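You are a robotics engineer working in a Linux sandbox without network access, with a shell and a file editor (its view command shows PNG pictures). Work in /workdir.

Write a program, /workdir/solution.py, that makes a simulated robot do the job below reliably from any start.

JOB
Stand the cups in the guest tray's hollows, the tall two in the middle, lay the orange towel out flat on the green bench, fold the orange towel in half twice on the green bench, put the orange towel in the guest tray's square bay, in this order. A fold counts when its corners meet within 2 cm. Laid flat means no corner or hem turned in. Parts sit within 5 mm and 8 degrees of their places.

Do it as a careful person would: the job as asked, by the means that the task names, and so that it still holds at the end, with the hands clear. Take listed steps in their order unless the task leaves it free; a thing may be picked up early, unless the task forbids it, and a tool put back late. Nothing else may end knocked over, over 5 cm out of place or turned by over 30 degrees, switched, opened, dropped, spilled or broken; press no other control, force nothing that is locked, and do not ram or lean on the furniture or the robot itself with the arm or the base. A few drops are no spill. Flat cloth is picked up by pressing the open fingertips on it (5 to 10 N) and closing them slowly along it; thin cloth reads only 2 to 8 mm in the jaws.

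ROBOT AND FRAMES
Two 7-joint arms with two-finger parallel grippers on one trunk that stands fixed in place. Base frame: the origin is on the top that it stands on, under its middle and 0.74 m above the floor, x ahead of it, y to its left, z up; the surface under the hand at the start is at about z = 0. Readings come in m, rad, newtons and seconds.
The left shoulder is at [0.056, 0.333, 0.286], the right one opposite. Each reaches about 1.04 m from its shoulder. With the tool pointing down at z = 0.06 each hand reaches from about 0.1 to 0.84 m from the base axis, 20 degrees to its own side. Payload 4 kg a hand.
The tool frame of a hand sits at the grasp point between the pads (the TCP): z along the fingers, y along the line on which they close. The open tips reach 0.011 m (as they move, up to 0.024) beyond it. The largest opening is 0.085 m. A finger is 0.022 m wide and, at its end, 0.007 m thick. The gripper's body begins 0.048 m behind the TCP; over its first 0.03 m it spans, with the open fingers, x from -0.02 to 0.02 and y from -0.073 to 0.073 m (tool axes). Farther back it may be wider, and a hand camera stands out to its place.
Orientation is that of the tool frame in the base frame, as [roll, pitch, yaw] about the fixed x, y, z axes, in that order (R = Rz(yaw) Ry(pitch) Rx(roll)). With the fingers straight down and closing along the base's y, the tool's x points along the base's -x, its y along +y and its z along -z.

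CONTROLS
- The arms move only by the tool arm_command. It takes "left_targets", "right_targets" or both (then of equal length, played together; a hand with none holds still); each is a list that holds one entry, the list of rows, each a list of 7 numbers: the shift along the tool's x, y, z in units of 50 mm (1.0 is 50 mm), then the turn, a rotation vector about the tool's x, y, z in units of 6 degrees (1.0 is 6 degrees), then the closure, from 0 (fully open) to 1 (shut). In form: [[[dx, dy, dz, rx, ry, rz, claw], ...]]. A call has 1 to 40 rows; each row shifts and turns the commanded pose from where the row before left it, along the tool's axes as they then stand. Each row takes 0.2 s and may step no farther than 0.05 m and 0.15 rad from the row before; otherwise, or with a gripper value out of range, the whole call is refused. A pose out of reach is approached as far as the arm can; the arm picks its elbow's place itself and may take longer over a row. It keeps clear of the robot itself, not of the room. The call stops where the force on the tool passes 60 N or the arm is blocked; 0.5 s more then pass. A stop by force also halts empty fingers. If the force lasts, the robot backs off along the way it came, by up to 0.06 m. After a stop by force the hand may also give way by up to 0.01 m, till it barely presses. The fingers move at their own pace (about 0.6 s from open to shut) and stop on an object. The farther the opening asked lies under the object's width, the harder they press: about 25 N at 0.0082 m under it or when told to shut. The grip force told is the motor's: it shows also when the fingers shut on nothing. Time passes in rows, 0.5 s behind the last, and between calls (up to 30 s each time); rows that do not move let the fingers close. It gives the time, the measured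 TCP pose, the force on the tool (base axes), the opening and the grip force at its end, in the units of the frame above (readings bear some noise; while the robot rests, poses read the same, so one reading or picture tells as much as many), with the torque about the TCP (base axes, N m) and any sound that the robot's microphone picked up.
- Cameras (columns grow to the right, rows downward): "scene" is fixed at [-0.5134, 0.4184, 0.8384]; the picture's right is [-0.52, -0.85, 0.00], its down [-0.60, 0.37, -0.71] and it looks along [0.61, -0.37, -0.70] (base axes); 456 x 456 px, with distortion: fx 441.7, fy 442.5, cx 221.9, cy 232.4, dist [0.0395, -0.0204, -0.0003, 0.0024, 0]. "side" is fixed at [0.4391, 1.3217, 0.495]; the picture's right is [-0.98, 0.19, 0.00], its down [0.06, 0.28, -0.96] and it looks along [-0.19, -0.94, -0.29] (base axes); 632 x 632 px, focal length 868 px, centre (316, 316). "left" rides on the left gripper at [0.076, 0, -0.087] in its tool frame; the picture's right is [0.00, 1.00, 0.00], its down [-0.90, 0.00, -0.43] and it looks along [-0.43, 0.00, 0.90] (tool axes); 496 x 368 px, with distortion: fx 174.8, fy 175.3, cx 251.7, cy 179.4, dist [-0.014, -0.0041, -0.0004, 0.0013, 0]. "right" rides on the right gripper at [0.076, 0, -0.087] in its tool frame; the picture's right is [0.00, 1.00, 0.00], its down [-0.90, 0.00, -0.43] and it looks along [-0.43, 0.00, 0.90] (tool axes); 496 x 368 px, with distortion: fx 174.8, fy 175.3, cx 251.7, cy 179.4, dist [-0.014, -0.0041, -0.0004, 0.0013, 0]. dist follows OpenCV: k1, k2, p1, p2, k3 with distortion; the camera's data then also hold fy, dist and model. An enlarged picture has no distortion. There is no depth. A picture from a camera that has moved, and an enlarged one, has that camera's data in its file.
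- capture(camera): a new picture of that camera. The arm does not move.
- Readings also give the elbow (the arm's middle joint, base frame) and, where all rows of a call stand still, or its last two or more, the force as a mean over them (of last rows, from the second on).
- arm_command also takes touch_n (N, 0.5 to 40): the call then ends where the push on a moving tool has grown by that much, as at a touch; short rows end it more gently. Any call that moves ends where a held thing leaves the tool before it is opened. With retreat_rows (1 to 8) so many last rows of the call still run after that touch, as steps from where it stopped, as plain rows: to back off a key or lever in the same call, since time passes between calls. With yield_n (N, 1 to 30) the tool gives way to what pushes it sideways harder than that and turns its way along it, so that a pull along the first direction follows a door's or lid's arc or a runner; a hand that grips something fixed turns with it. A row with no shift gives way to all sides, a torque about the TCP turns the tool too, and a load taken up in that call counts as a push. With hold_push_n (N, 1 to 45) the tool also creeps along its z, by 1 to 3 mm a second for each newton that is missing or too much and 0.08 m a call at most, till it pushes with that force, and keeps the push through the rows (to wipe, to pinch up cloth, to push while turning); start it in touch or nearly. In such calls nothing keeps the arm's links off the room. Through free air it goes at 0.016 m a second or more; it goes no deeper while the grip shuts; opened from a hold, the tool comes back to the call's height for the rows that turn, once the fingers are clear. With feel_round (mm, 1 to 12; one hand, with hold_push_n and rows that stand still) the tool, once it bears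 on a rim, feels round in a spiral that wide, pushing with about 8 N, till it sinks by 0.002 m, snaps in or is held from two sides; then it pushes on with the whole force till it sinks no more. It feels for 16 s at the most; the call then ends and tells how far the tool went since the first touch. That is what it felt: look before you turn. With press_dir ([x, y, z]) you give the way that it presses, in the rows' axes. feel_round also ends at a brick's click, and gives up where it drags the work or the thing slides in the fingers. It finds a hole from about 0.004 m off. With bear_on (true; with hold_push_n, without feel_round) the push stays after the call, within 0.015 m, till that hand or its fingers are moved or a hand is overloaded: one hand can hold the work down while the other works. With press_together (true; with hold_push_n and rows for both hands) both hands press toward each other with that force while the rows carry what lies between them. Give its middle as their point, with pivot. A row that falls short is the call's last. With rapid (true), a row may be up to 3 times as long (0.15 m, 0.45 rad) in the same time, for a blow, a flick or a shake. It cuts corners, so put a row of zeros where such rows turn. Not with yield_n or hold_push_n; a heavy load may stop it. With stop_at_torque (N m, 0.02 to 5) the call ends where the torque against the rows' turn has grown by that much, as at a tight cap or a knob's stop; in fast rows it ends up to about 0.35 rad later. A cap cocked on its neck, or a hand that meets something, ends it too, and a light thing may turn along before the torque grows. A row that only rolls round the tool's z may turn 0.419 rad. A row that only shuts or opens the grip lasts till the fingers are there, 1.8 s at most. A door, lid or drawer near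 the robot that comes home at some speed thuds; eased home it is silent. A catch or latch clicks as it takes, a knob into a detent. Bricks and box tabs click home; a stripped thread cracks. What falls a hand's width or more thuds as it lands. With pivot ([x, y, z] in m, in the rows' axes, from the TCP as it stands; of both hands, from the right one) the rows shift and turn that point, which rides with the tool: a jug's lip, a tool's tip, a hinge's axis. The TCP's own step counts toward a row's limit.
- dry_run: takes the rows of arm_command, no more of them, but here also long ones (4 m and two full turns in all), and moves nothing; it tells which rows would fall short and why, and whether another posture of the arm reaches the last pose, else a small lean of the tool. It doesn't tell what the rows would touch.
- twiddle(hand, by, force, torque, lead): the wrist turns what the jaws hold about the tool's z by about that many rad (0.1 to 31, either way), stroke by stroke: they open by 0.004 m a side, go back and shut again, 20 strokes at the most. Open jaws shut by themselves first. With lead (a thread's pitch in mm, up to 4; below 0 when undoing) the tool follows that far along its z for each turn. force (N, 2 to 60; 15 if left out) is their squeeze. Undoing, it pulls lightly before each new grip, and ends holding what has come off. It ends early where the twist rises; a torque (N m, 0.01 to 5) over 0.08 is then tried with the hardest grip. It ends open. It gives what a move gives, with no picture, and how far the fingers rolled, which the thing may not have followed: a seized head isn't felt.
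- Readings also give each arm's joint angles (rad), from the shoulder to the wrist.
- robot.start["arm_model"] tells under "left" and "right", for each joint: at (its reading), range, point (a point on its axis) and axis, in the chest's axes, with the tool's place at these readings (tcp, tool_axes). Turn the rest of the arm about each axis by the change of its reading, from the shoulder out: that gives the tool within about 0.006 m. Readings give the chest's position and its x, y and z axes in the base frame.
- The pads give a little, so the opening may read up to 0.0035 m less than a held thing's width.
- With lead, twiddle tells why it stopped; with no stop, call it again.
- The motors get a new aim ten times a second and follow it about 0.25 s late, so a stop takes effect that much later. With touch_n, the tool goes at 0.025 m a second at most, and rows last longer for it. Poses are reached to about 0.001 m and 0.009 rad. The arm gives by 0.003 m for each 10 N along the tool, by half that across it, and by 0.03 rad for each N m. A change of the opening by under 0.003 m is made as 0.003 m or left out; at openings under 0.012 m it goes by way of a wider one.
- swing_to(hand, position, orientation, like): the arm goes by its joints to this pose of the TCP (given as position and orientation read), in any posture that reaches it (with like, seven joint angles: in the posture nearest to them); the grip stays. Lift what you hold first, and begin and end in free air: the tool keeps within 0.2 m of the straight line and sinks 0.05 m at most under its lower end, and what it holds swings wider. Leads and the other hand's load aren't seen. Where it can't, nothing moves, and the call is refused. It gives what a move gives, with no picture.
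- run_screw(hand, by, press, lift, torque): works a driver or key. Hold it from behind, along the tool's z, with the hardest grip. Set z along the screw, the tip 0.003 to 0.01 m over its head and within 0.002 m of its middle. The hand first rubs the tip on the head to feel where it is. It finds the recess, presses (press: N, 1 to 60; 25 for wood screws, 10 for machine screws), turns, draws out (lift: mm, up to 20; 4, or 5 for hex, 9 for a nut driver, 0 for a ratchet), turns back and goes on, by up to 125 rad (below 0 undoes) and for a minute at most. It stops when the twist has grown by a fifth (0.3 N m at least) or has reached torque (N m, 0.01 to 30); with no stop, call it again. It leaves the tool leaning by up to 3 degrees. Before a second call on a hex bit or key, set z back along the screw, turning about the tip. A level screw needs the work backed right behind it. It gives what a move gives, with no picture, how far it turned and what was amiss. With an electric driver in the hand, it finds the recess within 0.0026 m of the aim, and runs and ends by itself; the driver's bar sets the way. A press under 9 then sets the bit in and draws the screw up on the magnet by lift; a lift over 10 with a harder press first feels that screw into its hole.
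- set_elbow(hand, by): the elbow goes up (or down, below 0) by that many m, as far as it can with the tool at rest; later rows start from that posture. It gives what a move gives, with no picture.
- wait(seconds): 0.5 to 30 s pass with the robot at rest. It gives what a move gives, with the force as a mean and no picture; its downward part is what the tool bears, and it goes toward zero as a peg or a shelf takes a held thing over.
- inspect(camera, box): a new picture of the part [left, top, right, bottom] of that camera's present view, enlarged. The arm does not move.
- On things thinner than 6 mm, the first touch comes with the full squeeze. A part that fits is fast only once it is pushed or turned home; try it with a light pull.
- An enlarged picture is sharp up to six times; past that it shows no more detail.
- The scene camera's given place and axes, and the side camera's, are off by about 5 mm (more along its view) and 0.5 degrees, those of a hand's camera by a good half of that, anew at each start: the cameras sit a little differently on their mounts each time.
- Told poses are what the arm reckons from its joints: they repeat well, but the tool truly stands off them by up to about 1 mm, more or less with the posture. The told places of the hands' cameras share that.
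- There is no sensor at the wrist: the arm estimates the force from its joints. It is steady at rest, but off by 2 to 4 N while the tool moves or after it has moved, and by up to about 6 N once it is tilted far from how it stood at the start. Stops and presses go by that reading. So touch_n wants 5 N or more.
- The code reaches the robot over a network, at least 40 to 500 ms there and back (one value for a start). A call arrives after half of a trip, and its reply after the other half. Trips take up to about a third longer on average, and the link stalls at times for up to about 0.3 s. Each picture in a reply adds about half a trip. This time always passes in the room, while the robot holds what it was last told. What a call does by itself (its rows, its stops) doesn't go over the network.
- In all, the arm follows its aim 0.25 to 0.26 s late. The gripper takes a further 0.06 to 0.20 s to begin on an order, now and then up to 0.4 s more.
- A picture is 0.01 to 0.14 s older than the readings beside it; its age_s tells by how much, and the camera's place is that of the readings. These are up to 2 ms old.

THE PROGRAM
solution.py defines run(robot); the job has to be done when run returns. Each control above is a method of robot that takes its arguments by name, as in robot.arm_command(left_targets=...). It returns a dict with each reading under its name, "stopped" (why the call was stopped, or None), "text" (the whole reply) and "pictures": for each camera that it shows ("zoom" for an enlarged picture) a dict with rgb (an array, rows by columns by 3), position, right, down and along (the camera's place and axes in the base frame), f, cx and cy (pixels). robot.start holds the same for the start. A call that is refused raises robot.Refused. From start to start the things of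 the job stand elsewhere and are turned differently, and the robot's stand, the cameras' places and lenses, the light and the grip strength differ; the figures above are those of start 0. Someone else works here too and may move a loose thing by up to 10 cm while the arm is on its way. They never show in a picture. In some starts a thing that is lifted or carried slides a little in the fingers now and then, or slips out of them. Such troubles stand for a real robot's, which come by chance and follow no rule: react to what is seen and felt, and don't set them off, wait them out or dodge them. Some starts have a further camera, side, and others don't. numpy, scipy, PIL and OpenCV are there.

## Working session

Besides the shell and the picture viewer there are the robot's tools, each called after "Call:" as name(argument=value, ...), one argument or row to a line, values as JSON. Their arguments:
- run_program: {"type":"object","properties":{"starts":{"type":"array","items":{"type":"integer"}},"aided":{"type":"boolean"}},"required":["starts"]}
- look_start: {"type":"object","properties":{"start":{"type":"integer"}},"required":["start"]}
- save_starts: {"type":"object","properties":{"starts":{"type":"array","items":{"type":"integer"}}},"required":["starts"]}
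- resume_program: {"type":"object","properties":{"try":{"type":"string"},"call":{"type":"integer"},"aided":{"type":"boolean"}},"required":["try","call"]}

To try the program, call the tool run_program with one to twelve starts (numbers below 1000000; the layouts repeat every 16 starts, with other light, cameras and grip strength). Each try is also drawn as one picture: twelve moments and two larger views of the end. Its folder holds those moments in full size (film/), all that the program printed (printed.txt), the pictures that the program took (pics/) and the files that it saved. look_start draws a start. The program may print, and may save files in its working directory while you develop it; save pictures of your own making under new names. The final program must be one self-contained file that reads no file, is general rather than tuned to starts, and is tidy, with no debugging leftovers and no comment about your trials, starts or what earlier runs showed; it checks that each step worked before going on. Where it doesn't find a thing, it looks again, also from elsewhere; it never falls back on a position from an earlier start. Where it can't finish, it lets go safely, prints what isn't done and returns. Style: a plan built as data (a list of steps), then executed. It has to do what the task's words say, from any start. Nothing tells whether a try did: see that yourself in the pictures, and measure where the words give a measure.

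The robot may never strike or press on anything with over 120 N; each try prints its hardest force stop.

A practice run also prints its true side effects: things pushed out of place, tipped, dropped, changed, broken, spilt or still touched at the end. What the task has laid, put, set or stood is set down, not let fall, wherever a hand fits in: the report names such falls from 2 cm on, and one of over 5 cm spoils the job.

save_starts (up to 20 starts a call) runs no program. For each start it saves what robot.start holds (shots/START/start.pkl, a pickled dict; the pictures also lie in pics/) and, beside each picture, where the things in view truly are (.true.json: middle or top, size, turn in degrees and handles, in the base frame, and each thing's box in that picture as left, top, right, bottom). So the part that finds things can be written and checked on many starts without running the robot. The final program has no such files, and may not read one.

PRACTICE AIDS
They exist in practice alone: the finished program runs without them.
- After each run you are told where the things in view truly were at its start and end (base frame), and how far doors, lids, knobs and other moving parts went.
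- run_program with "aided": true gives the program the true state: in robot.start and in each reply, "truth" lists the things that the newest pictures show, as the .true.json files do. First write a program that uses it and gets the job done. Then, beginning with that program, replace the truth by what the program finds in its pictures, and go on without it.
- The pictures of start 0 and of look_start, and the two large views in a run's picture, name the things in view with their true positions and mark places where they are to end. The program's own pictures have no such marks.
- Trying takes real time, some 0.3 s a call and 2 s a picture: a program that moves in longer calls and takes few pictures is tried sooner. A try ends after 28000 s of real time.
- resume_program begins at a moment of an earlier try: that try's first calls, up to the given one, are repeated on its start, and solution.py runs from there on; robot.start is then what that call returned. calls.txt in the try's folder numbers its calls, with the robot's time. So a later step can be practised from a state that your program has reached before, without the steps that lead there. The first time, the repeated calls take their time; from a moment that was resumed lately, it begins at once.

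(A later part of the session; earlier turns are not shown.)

View /workdir/tmp/m.png

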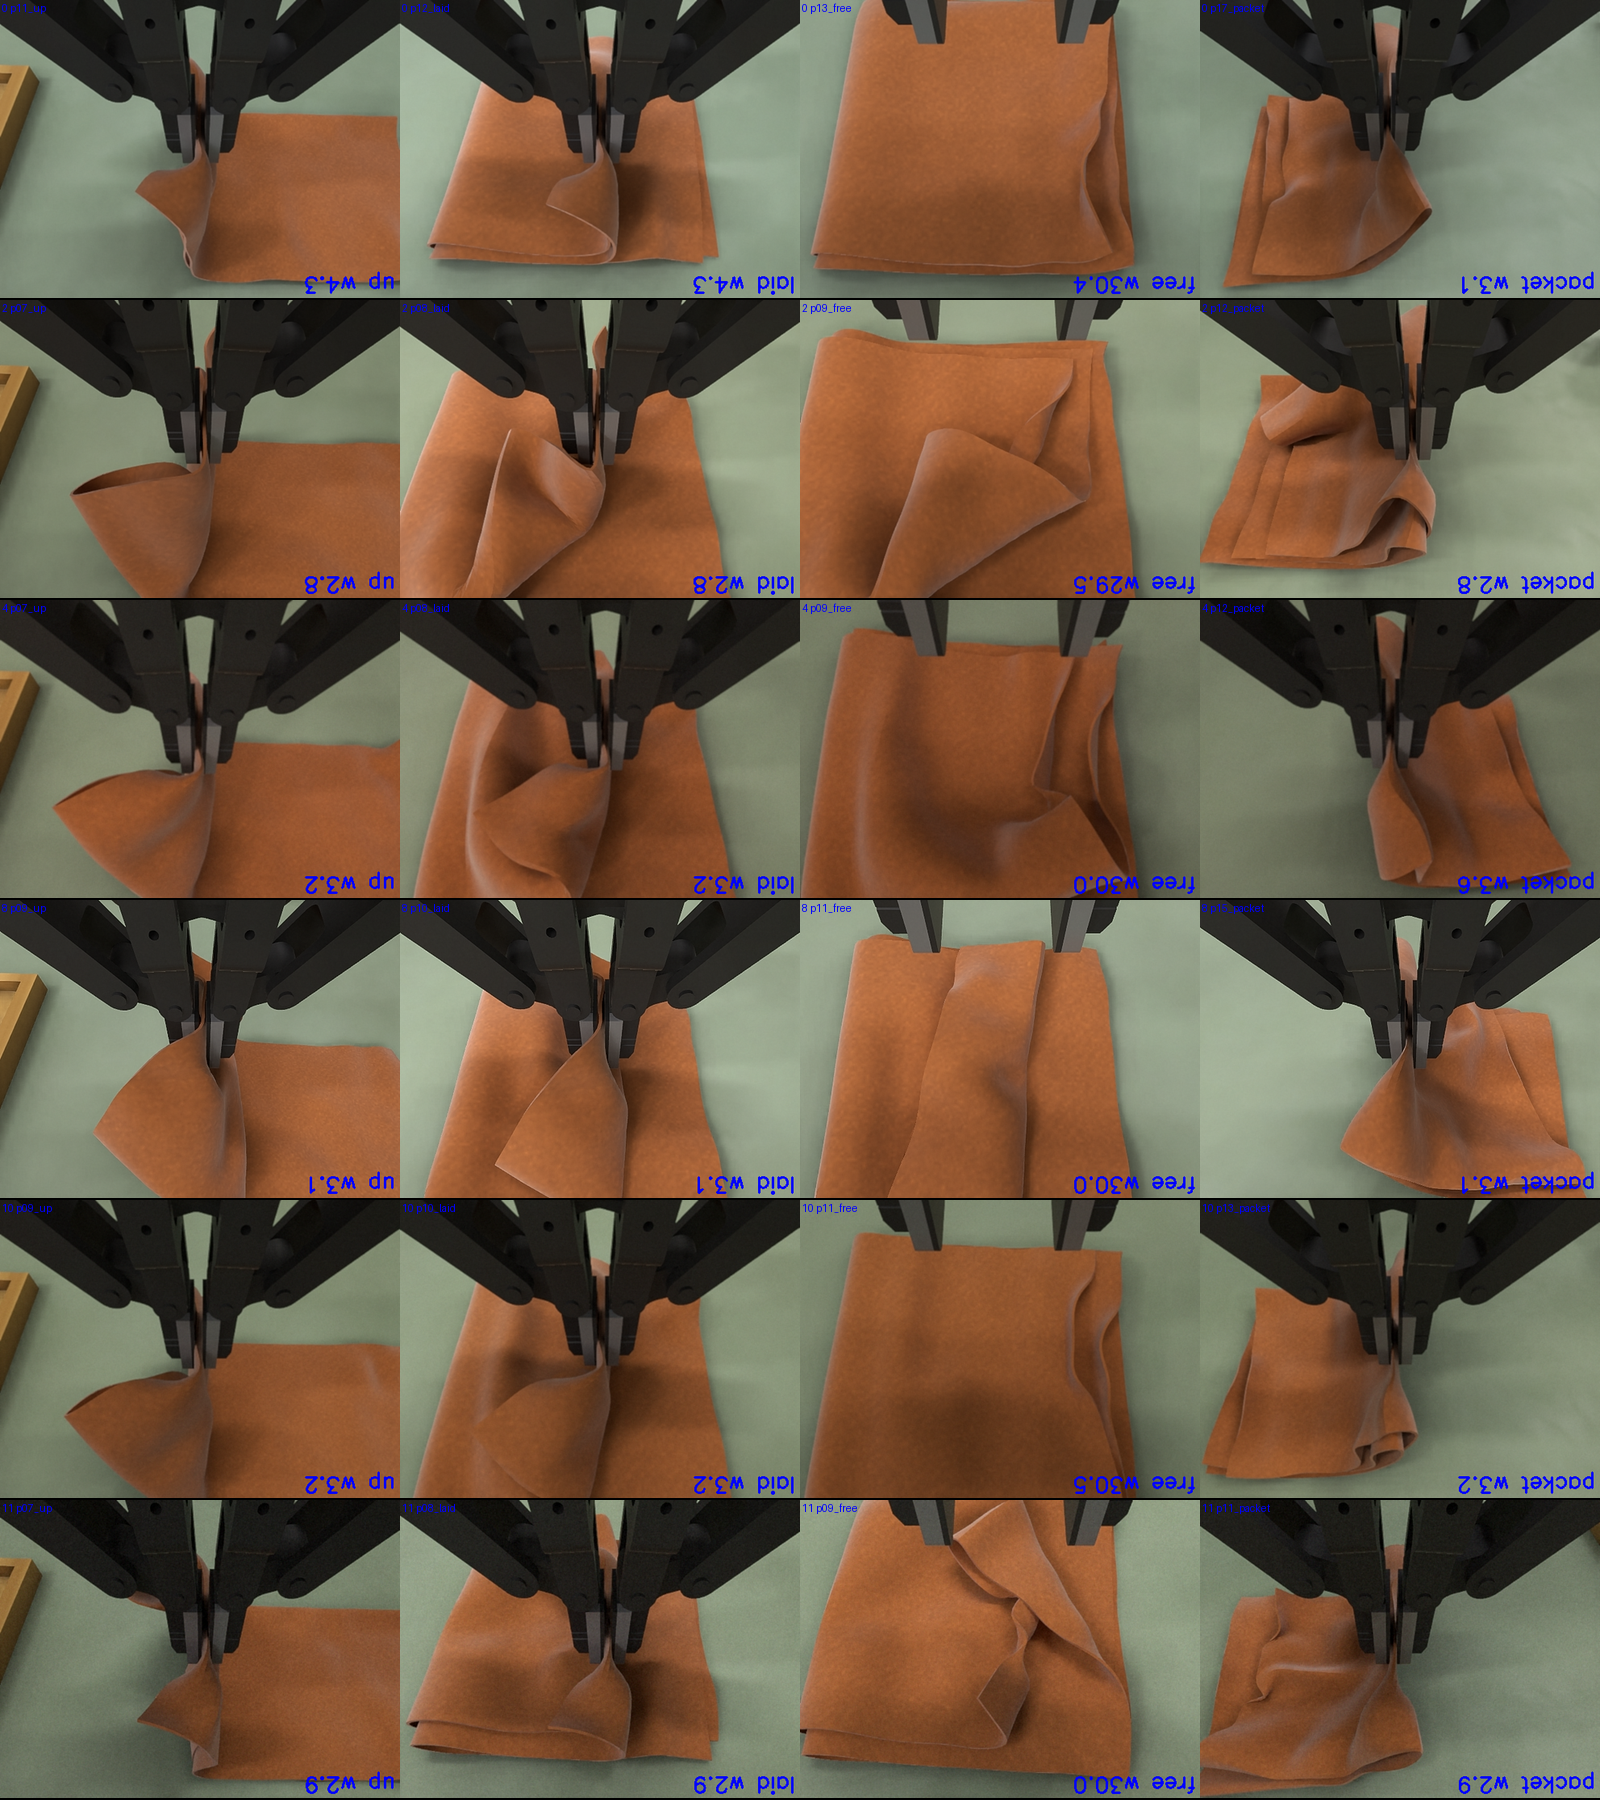

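```bash
cd /workdir/dev; cat fold_midline.py; for f in e14 e15 e16 e17 e18 e19 e20 x1 x2; do echo "== $f"; cat $f.py | cut -c1-220 | head -45; done | head -260
```

```text
# ---------------------------------------------------------------- folding the towel

AHEAD, LEFT = np.eye(2)
RUN_UP = 0.2                         # how far a hanging fold is dragged as it is laid down


def from_side(quad, way):
    """The quad's corners, starting with those of the side that faces this way."""
    return np.roll(quad, -np.argmax((quad + np.roll(quad, -1, 0)) @ way), 0)


def folding_way(grip, way, end, low):
    """The poses that lift a pinched middle line till both halves hang, and lay them down toward `way`."""
    top = TOWEL_SIDE / 2 - grip.opening / 2
    last = grip.but(xy=end, opening=0.0, heading=grip.heading + wrap(bearing(way) + np.pi / 2 - grip.heading, np.pi))
    laying = [last.shifted(-way * run).but(z=z) for run, z in (
        (RUN_UP, top + 0.012), (0.17, top - 0.004), (0.12, top - 0.018), (0.06, 0.45 * top), (0.02, low + 0.008), (0, low))]
    return [grip, grip.but(opening=0.0).blend(laying[0], 0.3).but(z=0.08)] + laying


def let_fall(rig, hands, way, wipe, opening=0.03):
    """Open the jaws, and wipe the fold over toward `way` with the finger that is behind it."""
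    apart = {h: rig.pose[h].shifted(way * 0.003).but(opening=opening) for h in hands}
    rig.move({h: [rig.pose[h].blend(p, 0.5), p, p, p.shifted(way * wipe, 0.004), p.shifted(way * wipe).but(z=0.06),
                  p.shifted(way * wipe).but(z=0.11)] for h, p in apart.items()}, step=0.015)


def lay_over(rig, ways, way):
    rig.move({h: poses[1:3] for h, poses in ways.items()}, step=0.025)
    gaps(rig, 'hang', way)  # DEV
    rig.move({h: poses[3:] for h, poses in ways.items()}, step=0.02)
    gaps(rig, 'laid', way)  # DEV
    let_fall(rig, ways, way, 0.035)


def fold_once(job):
    """Both hands pinch the ends of the middle line. The hem that was smoothed last goes underneath."""
    rig, way = job.rig, AHEAD * (job.laid.onward if job.laid else -1)
    a, b, c, d = from_side(job.towel.quad, -LEFT)
    ends = {"right": (a + b) / 2, "left": (c + d) / 2}
    line = unit(ends["left"] - ends["right"])
    back = leftward(line) * np.sign(leftward(line) @ -way)
    half = dist(*ends.values()) / 2 - 0.02
    ways = rig.fit_all({h: folding_way(Pose(ends[h] - SIDE[h] * 0.02 * line + 0.004 * back, 0.0, bearing(line), 0.036),
                                       way, job.work + 0.065 * way + SIDE[h] * half * LEFT, 0.012) for h in HANDS})
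    if len(pinch(rig, together(ways, 0), both_fingers(HANDS))) < 2:
        return smooth_out(rig, {h: 0.04 for h in HANDS}, both_fingers(HANDS))
    job.laid = Laid(job.work + 0.065 * way, way[0], False)
    lay_over(rig, ways, way)


def fold_again(job, opening=0.069, depth=0.005, closing=0.005, shift=0.004):
    """The left hand pinches the middle of the strip through both layers, and lays it down toward the tray."""
    rig = job.rig
    a, b, c, d = from_side(job.towel.quad, AHEAD * job.laid.onward)
    length = unit(b - a + c - d) * job.laid.onward
    middle = (a + b + c + d) / 4
    middle = middle + (((c + d) / 2 - middle) @ length - shift) * length
    grip = Pose(middle + 0.004 * unit(a + b - c - d), 0.0, bearing(length) - np.pi / 2, opening)
    ways = rig.fit_all({"left": folding_way(grip, LEFT, np.array([job.tray.bay[0], job.work[1] + 0.07]), 0.014)})
    pinch(rig, together(ways, 0), both_fingers(ways), 2, depth, closing)
    if not 2.3 * LAYER < rig.width("left") < 5 * LAYER:
        smooth_out(rig, {"left": opening + 0.006}, both_fingers(ways), 2)
        return False
    lay_over(rig, ways, LEFT)
    return True


def carry_to_bay(job, depth=0.035):
    """Take the packet by its fold and draw it over the tray's rim into the bay."""
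    rig = job.rig
    a, b, _, _ = from_side(job.towel.quad, LEFT)
    inward, opening = leftward(unit(b - a)), depth + 0.012
    grip = Pose((a + b) / 2 + inward * (depth - opening / 2), 0.0, bearing(-inward) - np.pi / 2, opening)
    lifted = grip.shifted(inward * opening / 2 + 0.02 * LEFT).but(z=0.045, opening=0.0)
    end = Pose(job.tray.bay + LEFT * (0.069 - 0.6 * depth), 0.021, 0.0, 0.0)
    way = rig.fit_all({"left": [grip, lifted] + [end.shifted(-LEFT * run).but(z=z) for run, z in (
        (0.2, 0.055), (0.08, 0.05), (0.02, 0.027), (0, 0.021))]})["left"]
    pinch(rig, {"left": way[0]}, {"left": inward}, 4)
    rig.go("left", *way[1:], step=0.02)
    let_fall(rig, ["left"], LEFT, 0.02, 0.026)
== e14
def main(robot):
    rig,tray,W=begin(robot); K=variant(); rig.unwind()
    o=flatten(rig,survey(rig,np.array(true_towel(rig)['centre'][:2]),0.16),W); Q=o.quad
    w2=[0.055,0.075][K%2]; wipe=[0.035,0.0][(K//2)%2]; depth=[0.03,0.04,0.05][(K//4)%3]; note('VAR',K,w2,wipe,depth)
    C=np.array(true_towel(rig)['own_corners'])[:,:2]; off=C.mean(0)-Q.mean(0); note('OFF',off)
    o=fold1(rig,Q+off,W); o=fold2(rig,o.quad+off,W,w2,wipe); note('QUAD',o.quad); carry(rig,o.quad+off,tray+[0.032,0],depth)
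== e15
def main(robot):
    rig,tray,W=begin(robot); K=variant(); rig.unwind()
    o=flatten(rig,survey(rig,np.array(true_towel(rig)['centre'][:2]),0.16),W)
    w2=[0.036,0.05,0.07][K%3]; third=(K//3)%2; shift=[0,0.004][(K//6)%2]; note('VAR',K,w2,third,shift)
    if third:
        spread_pass(rig,o,W,True); o=survey(rig,W); judge(rig,o); o=flatten(rig,o,W)
    Q=o.quad; C=np.array(true_towel(rig)['own_corners'])[:,:2]; off=C.mean(0)-Q.mean(0); note('OFF',off)
    o=fold1(rig,Q+off,W,shift); o=fold2(rig,o.quad+off,W,w2); note('QUAD',o.quad); carry(rig,o.quad+off,tray+[0.032,0],0.035)
== e16
def variant(): return int(os.getcwd().split('start')[-1].split('/')[0].split('_')[0])
def gaps(rig,tag,way):
    C=np.array(true_towel(rig)['own_corners'])[:,:2]; note('GAPS',tag,'along',np.round(1000*C@way).astype(int),'across',np.round(1000*C@leftward(way)).astype(int),true_towel(rig)['lies_open'],true_towel(rig)['top_z'])
class T:
    def covers(self,grid,m): return np.all(np.abs(grid-self.c)<np.array([0.132,0.122])+m,axis=-1)
TRAY=T()
class Job:
    def __init__(s,robot):
        if 'left' not in robot.start['pictures']: robot.start['pictures']['left']=robot.capture(camera='left')['pictures']['left']
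        s.rig=Rig(robot); c=TRAY.c=np.array({6:[.37,.23],9:[.37,.38],11:[.42,.28]}.get(variant()%16,[.42,.23])); s.tray=TRAY; TRAY.bay=c+[0.032,0]
        s.work=np.array([c[0]+0.01,min(0.0,c[1]-0.32)]); s.laid=None; s.missed=[]; s.off=np.zeros(2)
    def allows(s,p): return not TRAY.covers(p.xy,0.03) and all(dist(p.xy,m)>0.009 for m in s.missed)
    def look(s,c,half=0.2,tag='s',z=0.003):
        rig=s.rig; rig.park('right')
        for _ in range(3):
            at=np.array([min(c[0]+0.02,0.5),max(c[1],-0.12)])
            rig.travel({'left':rig.fit('left',[Pose(at,0.33,0.0 if at[1]<0.2 else 0.7)])[0]})
            P=rig.close_up(square(c,half,0)); v=TopView(P,c,half+0.03,z); o=find_towel(v,TRAY)
            if o.whole: break
            c=o.centre
        if tag=='s' and o.area<0.035: v=TopView(P,c,half+0.03,0.012); o=find_towel(v,TRAY)
        show(rig,tag); save_view(tag,v,o.line[o.tips()],rig); s.towel=o
        if tag=='s': note('AREA',o.area,o.sides,o.lacks,true_towel(rig)['lies_open'])
def flatten(job,N=10,corner=None):
    st=0; best=0; idle=0; rig=job.rig
    for k in range(N+1):
        o=job.towel; near=o.area>0.069 and o.lacks.max()<0.016
        if near and o.lacks.max()<(0.009 if st<2 else 0.012) and o.area>0.072 and o.sides.min()>(0.263 if st<2 else 0.259): return True
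        if k==N: return False
        idle=0 if o.area>best+0.003 else idle+1; best=max(best,o.area)
        if near and st<2: note('IRON'); stretch_side(rig,o,o.sides.argmin()); st+=1; idle=0
        else:
            st=0; ways=None
            if corner is None and (idle<3 or job.missed):
                for edge in likely_edges(o,job.laid):
                    ways=plan_spread(rig,edge,job.work,job.allows)
                    if ways: break
            if ways:
                G=together(ways,0); note('EDGE',edge.clean,rig.gap(ways),G); save_view('plan',o.view,[p.xy for p in G.values()],rig,[[o.line[i] for i in edge.ends.values()]])
                spread(job,edge,ways)
            else:
                tips=sorted(o.tips(),key=(lambda i:o.angles(14)[i]) if corner is None else lambda i:dist(o.line[i],corner)); note('HANGOUT'); save_view('plan',o.view,[o.line[tips[0]]],rig)
                hang_out(job,tips); best=0
                if not job.missed: corner=None
        job.look(job.work)
== e17
def main(robot):
    job=Job(robot); rig=job.rig; C=np.array(true_towel(rig)['own_corners'])[:,:2]; gaps(rig,'start')
    for sgn,depth in((1,0.036),(-1,0.053)):
        corner=C[sgn*C[:,1]>sgn*C[:,1].mean()].mean(0); inward=-sgn*LEFT; w=depth+0.014
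        g=Pose(corner-0.03*AHEAD+inward*(depth-w/2),0.0,0.0,w,0.0,-sgn*0.002/w)
        g=rig.fit('left',[g])[0]; note('G',g)
        start=press_on(rig,{'left':g},2,0.003)['left']; shut=start.shifted(inward*w/2).but(opening=0.0); look=at_height(corner-0.03*AHEAD+0.02*inward,0.01)
        rig.go('left',start,start,start,pressing=True); note('TQ',rig.state['left_torque'],rig.force('left'))
        rig.go('left',*[start.blend(shut,f) for f in np.linspace(0,0.5,5)],pressing=True); gaps(rig,'half'); snap(rig,'half','left',look,0.05)
        rig.go('left',*[start.blend(shut,f) for f in np.linspace(0.6,1,5)],*[shut.shifted(up=u) for u in(0.003,0.005,0.01,0.025)]); note('HELD',[rig.width('left')]); gaps(rig,'held'); snap(rig,'held','left',look,0.05)
        low=shut.but(z=0.006); ap=start.but(z=0.006)
        rig.go('left',low,*[low.blend(ap,f) for f in np.linspace(0,1,5)],ap.but(z=0.05),ap.but(z=0.1)); gaps(rig,'opened'); snap(rig,'opened','left',look,0.05)
    job.look(job.work,0.18,'fold1')
== e18
DEPTH,OFFC,HEIGHT,SHORT,TILT=0.036,0.055,0.075,0.012,0.0
def main(robot):
    job=Job(robot); rig=job.rig; C=np.array(true_towel(rig)['own_corners'])[:,:2]; gaps(rig,'start')
    near=C[C[:,1]>C[:,1].mean()].mean(0); far=C[C[:,1]<C[:,1].mean()].mean(0); way=unit(far-near)
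    spine=leftward(way)*np.sign(leftward(way)@(np.array(true_towel(rig)['centre'][:2])-near)); w=DEPTH+0.014
    g=Pose(near+OFFC*spine+way*(DEPTH-w/2),0.0,bearing(way)+np.pi/2,w,0.0,-0.002/w)
    g=rig.fit('left',[g])[0]; note('G',g); sg=np.sign(leftward(toward(g.heading))@-way)
    rig.approach({'left':g.but(z=0.1)})
    start=press_on(rig,{'left':g},2,0.003)['left']; shut=start.shifted(way*w/2).but(opening=0.0); mid=at_height((near+far)/2+0.068*spine,0.04)
    rig.go('left',*[start.blend(shut,f) for f in np.linspace(0,1,9)],*[shut.shifted(up=u) for u in(0.003,0.005,0.01,0.02)]); note('HELD',[rig.width('left')]); gaps(rig,'held')
    a=shut.but(z=0.02); b=shut.but(xy=far+OFFC*spine-way*(DEPTH+SHORT),z=0.016,roll=sg*TILT)
    arc=[a.blend(b,(1-np.cos(t))/2).shifted(up=(HEIGHT-0.018)*np.sin(t)) for t in np.linspace(0,np.pi,17)[1:]]
    for i,tag in enumerate(('a1','a2','a3','a4')):
        rig.go('left',*arc[4*i:4*i+4],step=0.02); gaps(rig,tag)
        if i: snap(rig,tag,'scene',mid,0.17)
    ap=b.but(opening=0.03)
    rig.go('left',b.blend(ap,0.5),ap,ap,ap.but(z=0.05),ap.but(z=0.1)); gaps(rig,'opened'); snap(rig,'opened','scene',mid,0.17); snap(rig,'opened','left',at_height(b.xy,0.01),0.1)
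    s=b.but(roll=0.0).shifted(-way*0.035)
    rig.go('left',s.but(z=0.08),s.but(z=0.03),s.but(z=0.012),s.shifted(way*0.075).but(z=0.009),s.shifted(way*0.075).but(z=0.08),step=0.015); gaps(rig,'wiped'); snap(rig,'wiped','scene',mid,0.17)
    job.look((near+3*far)/4+0.068*spine,0.14,'fold2',0.006)
== e19
def flatten(job,N=9,corner=None):
    best=0; idle=0; rig=job.rig; hems=0
    for k in range(N+1):
        o=job.towel
        if o.lacks.max()<0.009 and o.area>0.0715 and o.sides.min()>(0.262 if hems<2 else 0.255): return True
        if k==N: return False
        idle=0 if o.area>best+0.003 else idle+1; best=max(best,o.area)
        ways=None
        if corner is None and (idle<3 or job.missed):
            for edge in likely_edges(o,job.laid):
                ways=plan_spread(rig,edge,job.work,job.allows)
                if ways: break
        if ways:
            G=together(ways,0); note('EDGE',edge.clean,rig.gap(ways),G); save_view('plan',o.view,[p.xy for p in G.values()],rig,[[o.line[i] for i in edge.ends.values()]])
            spread(job,edge,ways); hems+=edge.clean
        else:
            tips=sorted(o.tips(),key=(lambda i:o.angles(14)[i]) if corner is None else lambda i:dist(o.line[i],corner)); note('HANGOUT'); save_view('plan',o.view,[o.line[tips[0]]],rig)
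            hang_out(job,tips); best=0
            if not job.missed: corner=None
        job.look(job.work)
def shift(job):
    o=job.towel; o.__dict__['quad']=o.quad+job.off
def main(robot):
    job=Job(robot); rig=job.rig; K=variant(); rig.unwind(); job.look(np.array(true_towel(rig)['centre'][:2]),0.16)
    if not flatten(job): return
    C=np.array(true_towel(rig)['own_corners'])[:,:2]; job.off=C.mean(0)-job.towel.corners.mean(0); note('OFF',job.off); shift(job)
    f=[0.11,0.17,0.23][K%3]; note('VAR',f); centre=job.towel.centre
    fold_over(rig,job.towel.quad,AHEAD,{'left':f,'right':1-f},1); job.look(centre+[0.04,0],0.18,'fold1'); gaps(rig,'1',AHEAD); shift(job)
    fold_over(rig,job.towel.quad,-LEFT,{'left':0.4},2); job.look(centre+[0.068,-0.068],0.14,'fold2',0.006); gaps(rig,'2',LEFT); note('LACK',job.towel.lacks)
    shift(job); carry_to_bay(job); gaps(rig,'bay',LEFT); bay=TRAY.bay; note('BAY',np.array(true_towel(rig)['centre'][:2])-bay)
    rig.travel({'left':rig.fit('left',[Pose(bay,0.25,0.7)])[0]}); save_view('bay',TopView(rig.close_up(square(bay,0.14,0)),bay,0.16,0.008),(),rig)
== e20
def untuck(job,k):
    rig=job.rig; o=job.towel; corner=o.quad[k]; inward=unit(o.centre-corner)
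    grip=Pose(o.corners[k]+0.04*inward,0.0,bearing(inward),PINCH); shut=grip.but(opening=0.0)
    ways={h:rig.fit(h,[grip,shut.but(z=0.04),shut.shifted(0.004*inward).but(z=0.022),shut.shifted(0.024*inward).but(z=0.003),shut.shifted(-0.012*inward).but(z=0.002)]) for h in HANDS}
    h='left' if ways['left'] else 'right'; w=ways[h]; note('HAND',h,w[0].heading,w[0].lean); look=at_height(o.corners[k],0.01)
    if not pinch(rig,{h:w[0]},both_fingers([h])): return
    for p,tag in zip(w[1:],('up','mid','down','out')):
        rig.go(h,p,step=0.008); gaps(rig,tag); snap(rig,tag,'side',look,0.06)
    smooth_out(rig,{h:PINCH},both_fingers([h])); gaps(rig,'free'); snap(rig,'free','side',look,0.06)
def main(robot):
    job=Job(robot); rig=job.rig; job.look(job.work); gaps(rig,'start')
    untuck(job,job.towel.lacks.argmax()); job.look(job.work)
== x1
def run(robot):
    job=quick_job(robot); rig=job.rig; job.folds=1; job.towel_left=(np.array([0.415,-0.08]),0.18); job.laid=Laid(job.work,-1,False)
    look_at_towel(job)
    a, b, c, d = from_side(job.towel.quad, LEFT)
    inward = leftward(unit(b - a)); point=a + 0.4 * (b - a)
    grip = hem_grip(point, inward, 2); grip=rig.fit_all({'left':[grip]})['left'][0]
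    start=press_on(rig,{'left':grip},2,PRESS)['left']; note('START',start)
    eye=Pose(point+np.array([-0.105,-0.035]),0.02,0.2,lean=-0.55)
    rig.travel({'right':eye.but(z=0.1)}); rig.go('right',eye)
    look=at_height(point+inward*0.02,0.012); snap(rig,'on',look,0.045)
    shut=start.shifted(inward*start.opening/2).but(opening=0.0)
    for f in (0.42,0.56,0.7,0.84,1.0):
        rig.go('left',*[start.blend(shut,g) for g in ([0.14,0.28,0.42] if f<0.5 else [f])],pressing=True); snap(rig,f'c{f}',look,0.045); snap(rig,f'own{f}',look,0.035,'left'); gaps(rig,str(f))
    rig.go('left',*[shut.shifted(up=up) for up in (PRESS,PRESS+0.002,0.01,0.025)]); snap(rig,'up',look+[0,0,0.02],0.045); snap(rig,'ownup',look+[0,0,0.025],0.035,'left'); gaps(rig,'up')
== x2
K=int(os.getcwd().split('start')[-1])
VAR=dict(inset=0.032,inw=0.0,back=0.0)
def _spots(self, hand):
    if not self.clean:
        return spots_near(self.outline, self.ends[hand], self.heading)
    end, along = self.outline.line[self.ends[hand]], -SIDE[hand] * self.along
    return [(deeper, Pose(end + (VAR['inset'] + deeper) * along + (0.012 + deeper / 2) * self.inward, 0.0, self.heading, PINCH))
            for deeper in (0.0, 0.009, 0.018)]
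Edge.spots=_spots
def own(rig,tag):
    for h in HANDS:
        snap(rig,tag+h[0],at_height(rig.pose[h].xy+[0,SIDE[h]*0.01],rig.pose[h].z),0.04,h)
def spread(job, edge, ways):
    rig, grips = job.rig, together(ways, 0)
    holding = pinch(rig, grips, inner_fingers(grips))
    if len(holding) < 2:
        job.missed += [grips[h].xy for h in HANDS if h not in holding]
        return smooth_out(rig, {h: 0.04 for h in HANDS}, inner_fingers(grips))
    hem = edge.clean and max(rig.width(h) for h in HANDS) < 2.3 * LAYER
    job.towel_left = job.work, 0.2
    again = job.laid is not None and job.laid.is_same(edge)
    job.missed, job.laid = [], Laid((ways["left"][-1].xy + ways["right"][-1].xy) / 2, edge.onward, False)
    rig.move({h: way[2:6] for h, way in ways.items()}, step=0.035)
    if not edge.clean and all(holds(rig, h) for h in HANDS):
        rig.move({h: way[5:6] for h, way in held_apart(ways, 0.29).items()}, step=0.003, touch_n=6)
        ways = held_apart(ways, dist(rig.pose["left"].xy, rig.pose["right"].xy) - 0.002)
    holding = [h for h in HANDS if holds(rig, h)]
    if len(holding) == 2:
        on=edge.onward*AHEAD
        rig.move({h: way[6:-2]+[way[-2].shifted(-0.01*on).but(z=0.03),way[-1].shifted(-0.008*on).but(z=0.028)] for h, way in ways.items()}, step=0.025)
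        if edge.clean: own(rig,'a'); show(rig,'above')
        inw,back=(VAR['inw'],VAR['back']) if edge.clean else (0.015,0.008)
        mid={h:rig.pose[h].but(z=0.02) for h in HANDS}
        rig.move({h:[mid[h],mid[h].shifted(-back*on-SIDE[h]*inw*LEFT).but(z=0.002)] for h in HANDS},step=0.008)
        if edge.clean: own(rig,'b'); show(rig,'down')
        rig.move({h:[way[-1].but(z=0.002)] for h,way in ways.items()},step=0.008)
        smooth_out(rig, {h: PINCH for h in HANDS}, inner_fingers(rig.pose))
        job.clean+=edge.clean
    elif holding:
        job.laid = None
        rig.park(OTHER[holding[0]])
        rig.go(holding[0], *held_apart(ways, 0.001)[holding[0]][6:], step=0.025)
        smooth_out(rig, {holding[0]: PINCH}, both_fingers(holding))
VARS=[dict(inset=0.032,inw=0.015,back=0.010),dict(inset=0.025,inw=0.012,back=0.008),dict(inset=0.040,inw=0.022,back=0.012)]
def run(robot):
```

```bash
cd /workdir; cat dev/e15lib.py | cut -c1-240 | head -70; for r in 012 015 017 018 019 022; do echo "=== $r"; for d in $(ls -d runs/${r}_start* | sort -V); do echo -n "${d##*start}: "; grep -E "^(VAR|HELD|GAPS)" $d/log.txt | awk '/^VAR/{f=1} f' | python3 -c "
import sys,re,ast,numpy as np
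o=[]
for l in sys.stdin:
    if l.startswith('VAR'): o.append(l.strip())
    elif l.startswith('HELD'):
        try:o.append('H'+'/'.join(f'{1e3*x:.1f}' for x in ast.literal_eval(re.search(r'\[.*?\]',l)[0])))
        except Exception: o.append(l.strip()[:30])
    else:
        m=re.match(r'GAPS (\S+) along (\[.*?\]) across (\[.*?\])',l)
        if m:
            C=np.array([ast.literal_eval(m[2]),ast.literal_eval(m[3])]).T; D=np.linalg.norm(C[:,None]-C,axis=-1); o.append(f'{m[1]}={np.sort(D,axis=1)[:,1].max() if D.max()>200 else D.max():.0f}')
print(*o)" | cut -c1-260; done; done 2>&1 | grep -v ": $"
```

```text
LAST={}
def spread_pass(rig,o,W,other=False):
    blocked=lambda p:TRAY.covers(p.xy,0.03)
    for edge in likely_edges(o):
        if other and edge.inward[0]*LAST['way']<0.7: continue
        ways=plan_spread(rig,edge,W,blocked)
        if ways: break
    G=together(ways,0); note('EDGE',edge.clean,rig.gap(ways),G); save_view('plan',o.view,[p.xy for p in G.values()],rig,[[o.line[i] for i in edge.ends.values()]])
    LAST['way']=np.sign(ways['left'][-1].xy[0]-ways['left'][-2].xy[0]); note('ONWARD',LAST['way'])
    spread(rig,edge,ways)
def fold1(rig,Q,W,shift):
    a,b,c,d=sorted_quad(Q,Y); m={'right':(a+b)/2,'left':(c+d)/2}; e=unit(m['left']-m['right']); way=-leftward(e)*LAST['way']
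    G={h:Pose(m[h]-SIDE[h]*e*0.02-way*shift,0.0,bearing(-SIDE[h]*e),0.036) for h in HANDS}
    lay_over(rig,G,way,W+way*0.065,1,0.012,0.035); o=survey(rig,W,0.18,'fold1'); gaps(rig,'1',way); return o
def fold2(rig,Q,W,w2,wipe=0.035,inset=0.018,shift=0.0):
    a,b,c,d=sorted_quad(Q,X); m={'right':(a+b)/2,'left':(c+d)/2}; e=unit(m['left']-m['right']); way=leftward(e)
    G={h:Pose(m[h]-SIDE[h]*e*inset-way*shift,0.0,bearing(-SIDE[h]*e),w2,-0.07) for h in HANDS}
    lay_over(rig,G,way,W+way*0.06+[0.02,0],2,0.014,wipe); o=survey(rig,W,0.14,'fold2'); gaps(rig,'2',way); return o
def lay_over(rig,G,way,end,layers,zrel,wipe,tilt=0.0):
    mid=np.mean([g.xy for g in G.values()],axis=0); ways={}
    for h,g in G.items():
        top=0.137-g.opening/2; e=g.but(xy=g.xy-mid+end,opening=0.0); roll=-tilt*np.sign(way@leftward(toward(g.heading)))
        ways[h]=[g,g.but(z=0.08,opening=0.0).blend(e.shifted(-way*0.2).but(z=0.08),0.3)]+[e.shifted(-way*s).but(z=z,roll=roll*s/0.2) for s,z in ((0.2,top+0.012),(0.17,top-0.004),(0.12,top-0.018),(0.06,0.45*top),(0.02,zrel+0.008),(0,zrel))]
    ways={h:min((p for c,p in rig.fits(h,w) if abs(wrap(p[0].heading-w[0].heading))<1),key=lambda p:abs(rig.wrist_turn(h,p[0])-np.pi)) for h,w in ways.items()}; note('GAP',rig.gap(ways))
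    pinch(rig,together(ways,0),{h:np.zeros(2) for h in G},layers)
    rig.move({h:w[1:3] for h,w in ways.items()},step=0.025); gaps(rig,'hang',way)
    rig.move({h:w[3:] for h,w in ways.items()},step=0.02); gaps(rig,'laid',way)
    let_fall(rig,G,way,wipe)
def fold2(rig,Q,W,w2,wipe=0.035,inset=0.018,shift=0.0):
    a,b,c,d=sorted_quad(Q,X); m={'right':(a+b)/2,'left':(c+d)/2}; e=unit(m['left']-m['right']); way=leftward(e)
    G={h:Pose(m[h]-SIDE[h]*e*inset-way*shift,0.0,bearing(-SIDE[h]*e),w2,-0.1) for h in HANDS}
    lay_over(rig,G,way,W+[0.02,0.1],2,0.014,wipe,0.15); o=survey(rig,W+[0.02,0.03],0.14,'fold2'); gaps(rig,'2',way); return o
=== 012
0: VAR 0 0.045 0 0.012 0.085 0 H2.3/2.3 hang=26 laid=8 opened=8 left=8 1=8
1: VAR 1 0.06 0 0.014 0.085 0 H2.2/2.2 hang=17 laid=8 opened=9 left=9 1=9
2: VAR 2 0.045 0.6 0.012 0.085 0 H2.4/2.0 hang=30 laid=9 opened=9 left=9 1=9
3: VAR 3 0.06 0.6 0.014 0.085 0 H2.0/2.0 hang=21 laid=11 opened=11 left=11 1=11
4: VAR 4 0.045 0 0.012 0.065 0 H1.9/1.9 hang=41 laid=9 opened=9 left=9 1=9
7: VAR 7 0.06 0.6 0.014 0.065 0 H2.4/2.4 hang=42 laid=11 opened=11 left=11 1=11
9: VAR 9 0.06 0 0.014 0.085 1 H2.3/2.3 hang=41 laid=12 opened=11 left=11 1=11
10: VAR 10 0.045 0.6 0.012 0.085 1 H2.5/2.5 hang=14 laid=10 opened=10 left=10 1=10
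11: VAR 11 0.06 0.6 0.014 0.085 1 H2.3/2.0 hang=48 laid=11 opened=11 left=11 1=11
=== 015
1: VAR 1 0.06 0 0.014 0.085 0 H2.2/2.2 hang=43 laid=21 opened=21 left=21 1=21 H4.1/10.0 hang=37 laid=27 opened=27 left=27 2=27 H5.2 hang=31 laid=52 bay=40
2: VAR 2 0.045 0.6 0.012 0.085 0 H2.0/2.0 hang=33 laid=8 opened=9 left=9 1=9 H2.8/4.3 hang=44
3: VAR 3 0.06 0.6 0.014 0.085 0 H2.0/2.0 hang=14 laid=10 opened=10 left=10 1=10 H3.2/8.4 hang=67
4: VAR 4 0.045 0 0.012 0.065 0 H1.9/2.4 hang=30 laid=7 opened=7 left=7 1=7 H3.2/4.0 hang=38 laid=37 opened=38 left=37 2=37 H4.3 hang=165 laid=171 bay=187
5: VAR 5 0.06 0 0.014 0.065 0 H2.3/2.3 hang=34 laid=24 opened=24 left=24 1=24 H3.6/4.4 hang=69 laid=52 opened=52 left=46 2=46 H4.0 hang=177 laid=170 bay=177
6: VAR 6 0.045 0.6 0.012 0.065 0 H2.4/2.4 hang=30 laid=8 opened=8 left=8 1=8 H4.4/4.4 hang=30
7: VAR 7 0.06 0.6 0.014 0.065 0 H2.4/2.4 hang=32 laid=12 opened=12 left=12 1=12 H4.0/9.6 hang=54
8: VAR 8 0.045 0 0.012 0.085 1 H2.3/2.3 hang=23 laid=9 opened=9 left=9 1=9 H3.9/10.1 hang=73 laid=54 opened=58 left=57 2=57 H5.1 hang=51 laid=51 bay=55
9: VAR 9 0.06 0 0.014 0.085 1 H2.3/2.3 hang=22 laid=8 opened=8 left=8 1=8 H4.0/9.2 hang=55 laid=47 opened=47 left=47 2=47 H5.9 hang=52 laid=67 bay=77
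10: VAR 10 0.045 0.6 0.012 0.085 1 H2.5/2.5 hang=33 laid=9 opened=9 left=9 1=9 H4.5/2.5 hang=99
11: VAR 11 0.06 0.6 0.014 0.085 1 H2.3/2.0 hang=25 laid=11 opened=10 left=10 1=10 H4.4/8.1 hang=55 laid=29 opened=29 left=29 2=29 H4.8
=== 017
0: VAR 0 0.055 0.035 0.03 H2.3/2.3 hang=11 laid=10 opened=10 1=10 H9.0 hang=54 laid=53 opened=53 2=63 H2.0 pinched=64 hang=69 laid=70 opened=69 bay=69
1: VAR 1 0.075 0.035 0.03 H2.2/2.2 hang=33 laid=9 opened=9 1=9 H3.3 hang=37 laid=22 opened=22 2=22 H4.4 pinched=24 hang=23 laid=16 opened=17 bay=17
2: VAR 2 0.055 0.0 0.03 H2.0/2.4 hang=36 laid=10 opened=10 1=10 H8.0 hang=59 laid=97 opened=98 2=98 H2.0 pinched=99 hang=97 laid=101 opened=100 bay=100
3: VAR 3 0.075 0.0 0.03 H2.0/2.0 hang=13 laid=11 opened=11 1=11 H3.2 hang=33 laid=27 opened=27 2=27 H2.8 pinched=26 hang=27 laid=21 opened=21 bay=21
4: VAR 4 0.055 0.035 0.04 H2.4/2.4 hang=19 laid=8 opened=8 1=8 H3.6 hang=51 laid=57 opened=56 2=53 H4.3 pinched=53 hang=47 laid=41 opened=40 bay=41
5: VAR 5 0.075 0.035 0.04 H2.3/2.3 hang=15 laid=14 opened=14 1=14 H3.6 hang=40 laid=23 opened=24 2=24 H3.2 pinched=24 hang=23 laid=26 opened=24 bay=24
6: VAR 6 0.055 0.0 0.04 H2.4/2.4 hang=22 laid=25 opened=25 1=25 H3.6 hang=50 laid=36 opened=36 2=36 H6.0 pinched=32 hang=31 laid=30 opened=30 bay=30
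7: VAR 7 0.075 0.0 0.04 H2.0/2.4 hang=21 laid=23 opened=22 1=22 H9.2 hang=65 laid=89 opened=89 2=89 H8.4 pinched=86 hang=91 laid=94 opened=94 bay=94
8: VAR 8 0.055 0.035 0.05 H2.3/2.3 hang=19 laid=10 opened=10 1=10 H3.5 hang=45 laid=23 opened=24 2=23 H4.3 pinched=24 hang=23 laid=23 opened=23 bay=23
9: VAR 9 0.075 0.035 0.05 H2.3/2.3 hang=21 laid=12 opened=12 1=12 H3.3 hang=27 laid=16 opened=16 2=16 H3.3 pinched=14 hang=13 laid=30 opened=29 bay=29
10: VAR 10 0.055 0.0 0.05 H2.5/2.5 hang=22 laid=9 opened=9 1=9 H10.5 hang=34 laid=27 opened=27 2=27 H4.0 pinched=26 hang=26 laid=21 opened=21 bay=21
11: VAR 11 0.075 0.0 0.05 H2.3/2.3 hang=26 laid=55 opened=55 1=55 H3.2 hang=53 laid=55 opened=56 2=55 H4.8 pinched=55 hang=55 laid=52 opened=52 bay=52
=== 018
0: VAR 0 0.036 0 0
1: VAR 1 0.05 0 0 H2.2/2.2 hang=17 laid=8 opened=9 1=9 H5.9/1.9 hang=54 laid=45 opened=45 2=43 H4.1 pinched=45 hang=45 laid=48 opened=50 bay=50
2: VAR 2 0.07 0 0 H2.4/2.0 hang=34 laid=9 opened=8 1=8 H5.2/4.1 hang=47 laid=33 opened=33 2=33 H2.8 pinched=32 hang=31 laid=24 opened=25 bay=25
4: VAR 4 0.05 1 0 H2.4/2.4 H3.2/2.9 H2.4/4.0 H3.6/6.0 H4.3/6.5 H2.4/2.4 H2.4/2.4 H0.0/3.2
5: VAR 5 0.07 1 0 H2.3/2.3 H2.3/2.3 hang=18 laid=12 opened=12 1=12 H3.2/3.6 hang=35 laid=41 opened=40 2=40 H8.0 pinched=40 hang=40 laid=41 opened=42 bay=58
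6: VAR 6 0.036 0 0.004 H2.4/2.4 hang=21 laid=5 opened=5 1=5 H6.5/2.0 hang=65 laid=39 opened=39 2=38 H4.1 pinched=47 hang=47 laid=51 opened=50 bay=50
7: VAR 7 0.05 0 0.004 H2.4/2.4 hang=25 laid=7 opened=6 1=6 H10.0/8.8 hang=87 laid=78 opened=79 2=78 H2.4 pinched=80 hang=79 laid=78 opened=78 bay=78
8: VAR 8 0.07 0 0.004 H2.3/2.3 hang=28 laid=4 opened=4 1=4 H3.9/3.9 hang=36 laid=32 opened=32 2=32 H3.1 pinched=35 hang=35 laid=28 opened=27 bay=27
9: VAR 9 0.036 1 0.004 H2.3/2.3 H2.3/2.0 hang=9 laid=20 opened=19 1=17 H4.0/2.3 hang=51 laid=42 opened=41 2=41 H2.6 pinched=40 hang=44 laid=46 opened=45 bay=45
10: VAR 10 0.05 1 0.004 H2.5/2.5 H2.5/2.5 hang=19 laid=6 opened=6 1=6 H4.0/10.7 hang=50 laid=36 opened=36 2=36 H3.5 pinched=40 hang=49 laid=49 opened=50 bay=50
11: VAR 11 0.07 1 0.004 H2.0/2.3 H2.0/2.3 hang=10 laid=16 opened=16 1=16 H4.8/4.4 hang=26 laid=30 opened=30 2=26 H3.6 pinched=25 hang=25 laid=22 opened=24 bay=24
=== 019
0: VAR cycle 0 H2.7/0.0 H2.7/0.0 H3.1/2.3 H2.3/2.3 H2.3/2.3 hang=18 laid=5 1=5 VAR 0.069 0.005 0.005 H3.1 hang=66 laid=23 2=24 VAR cycle 1 H9.0 H2.3/2.0 H2.3/2.3 H2.3/2.3 H2.3/2.3 H1.6 H2.3/2.3 H2.3/2.3 hang=8 laid=11 1=11 VAR 0.08 0.005 0.005 H9.4 1=14 H3.9 hang
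1: VAR cycle 0 H2.2/1.9 H3.0/2.2 H2.2/2.2 hang=16 laid=4 1=4 VAR 0.08 0.005 0.005 H3.3 hang=72 laid=72 2=67 VAR cycle 1 H1.9 H1.5/2.2 H1.1/3.3 H2.2/0.0 H2.2/1.9 H2.2/2.2
2: VAR cycle 0 H2.4/2.0 H2.4/2.4 H2.4/3.2 H2.0/2.4 H2.4/2.0 hang=21 laid=15 1=15 VAR 0.069 0.0026 0.005 H3.2 hang=51 laid=36 2=36 VAR cycle 1 H2.0 H0.8/2.8 H2.4/2.0 H0.0/2.0 H2.0/2.4 hang=25 laid=24 1=24 VAR 0.069 0.005 0.014 H4.1 hang=42 laid=41 2=41 H2.4 bay=38
3: VAR cycle 0 H2.4/1.6 H2.4/0.0 H6.0/2.0
4: VAR cycle 0 H3.6/2.9
5: VAR cycle 0 H6.3 H4.0/3.2 H2.3/2.3
6: VAR cycle 0 H4.4/2.4 H2.4/2.4 H2.4/2.4 hang=16 laid=5 1=5 VAR 0.069 0.0026 0.005 H4.8 hang=45 laid=11 2=12 VAR cycle 1 H2.7 H2.0/1.5 H0.0/2.7 H2.0/2.4 H2.4/2.4 H2.4/3.6
7: VAR cycle 0 H8.8/1.2 H4.0/2.4 H2.4/2.4
8: VAR cycle 0 H2.3/1.6 H2.0/2.3 H2.3/3.1
9: VAR cycle 0 H3.6/2.3 H2.3/2.3 H2.3/2.3 hang=13 laid=6 1=5 VAR 0.08 0.005 0.005 H3.6 hang=52 laid=24 2=24 VAR cycle 1 H2.0 H2.3/2.3 H7.9/2.0
10: VAR cycle 0 H4.0/2.5 H2.5/2.5 H2.5/2.5 hang=17 laid=4 1=4 VAR 0.069 0.0026 0.005 H3.2 hang=61 laid=34 2=36 VAR cycle 1 H3.2 H2.5/4.5 H2.5/4.5 H0.8/2.5 H2.0/3.5 H2.5/2.5 H2.5/0.0 H2.5/2.0 H2.5/2.5
11: VAR cycle 0 H2.3/0.0 H2.3/2.3 H2.0/2.3 H2.0/2.3 hang=28 laid=19 1=17 VAR 0.069 0.005 0.014 H2.9 hang=65 laid=71 2=64 VAR cycle 1 H2.9 H2.3/2.9 H3.2/2.0 H2.3/2.3 H2.0/2.3 H3.2/3.6 H2.9 H0.0/2.0 H2.0/2.3 H2.3/6.8
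=== 022
1: VAR 0.17 H2.2/2.2 laid=61 opened=18 1=14 H8.9 laid=80 opened=72 2=13 H3.0 pinched=17 laid=18 opened=17 bay=17
2: VAR 0.23 H1.5/2.4 laid=79 opened=90 1=67 H4.8 laid=63 opened=64
3: VAR 0.11 H2.4/2.4 laid=59 opened=55 1=27 H3.6 laid=67 opened=9 2=14 H7.6 pinched=12 laid=8 opened=9 bay=9
4: VAR 0.17 H2.4/2.4 laid=58 opened=61 1=26 H2.9 laid=68 opened=33 2=15 H4.3 pinched=14 laid=14 opened=15 bay=15
5: VAR 0.23 H2.3/2.3 laid=73 opened=87 1=8 H8.8 laid=69 opened=19
6: VAR 0.11 H2.7/2.4 laid=59 opened=24 1=10 H8.0 laid=62 opened=28 2=14 H3.6 pinched=19 laid=25 opened=25 bay=25
7: VAR 0.17 H2.4/2.8 laid=66 opened=52 1=15 H3.2 laid=71 opened=75
10: VAR 0.17 H2.5/2.5 laid=63 opened=22 1=11 H5.3 laid=64 opened=19 2=11 H6.7 pinched=11 laid=12 opened=12 bay=12
11: VAR 0.23 H2.3/2.3 laid=78 opened=20 1=8 H2.3 laid=50 opened=22 2=26 H3.2 pinched=23 laid=26 opened=26 bay=26
```

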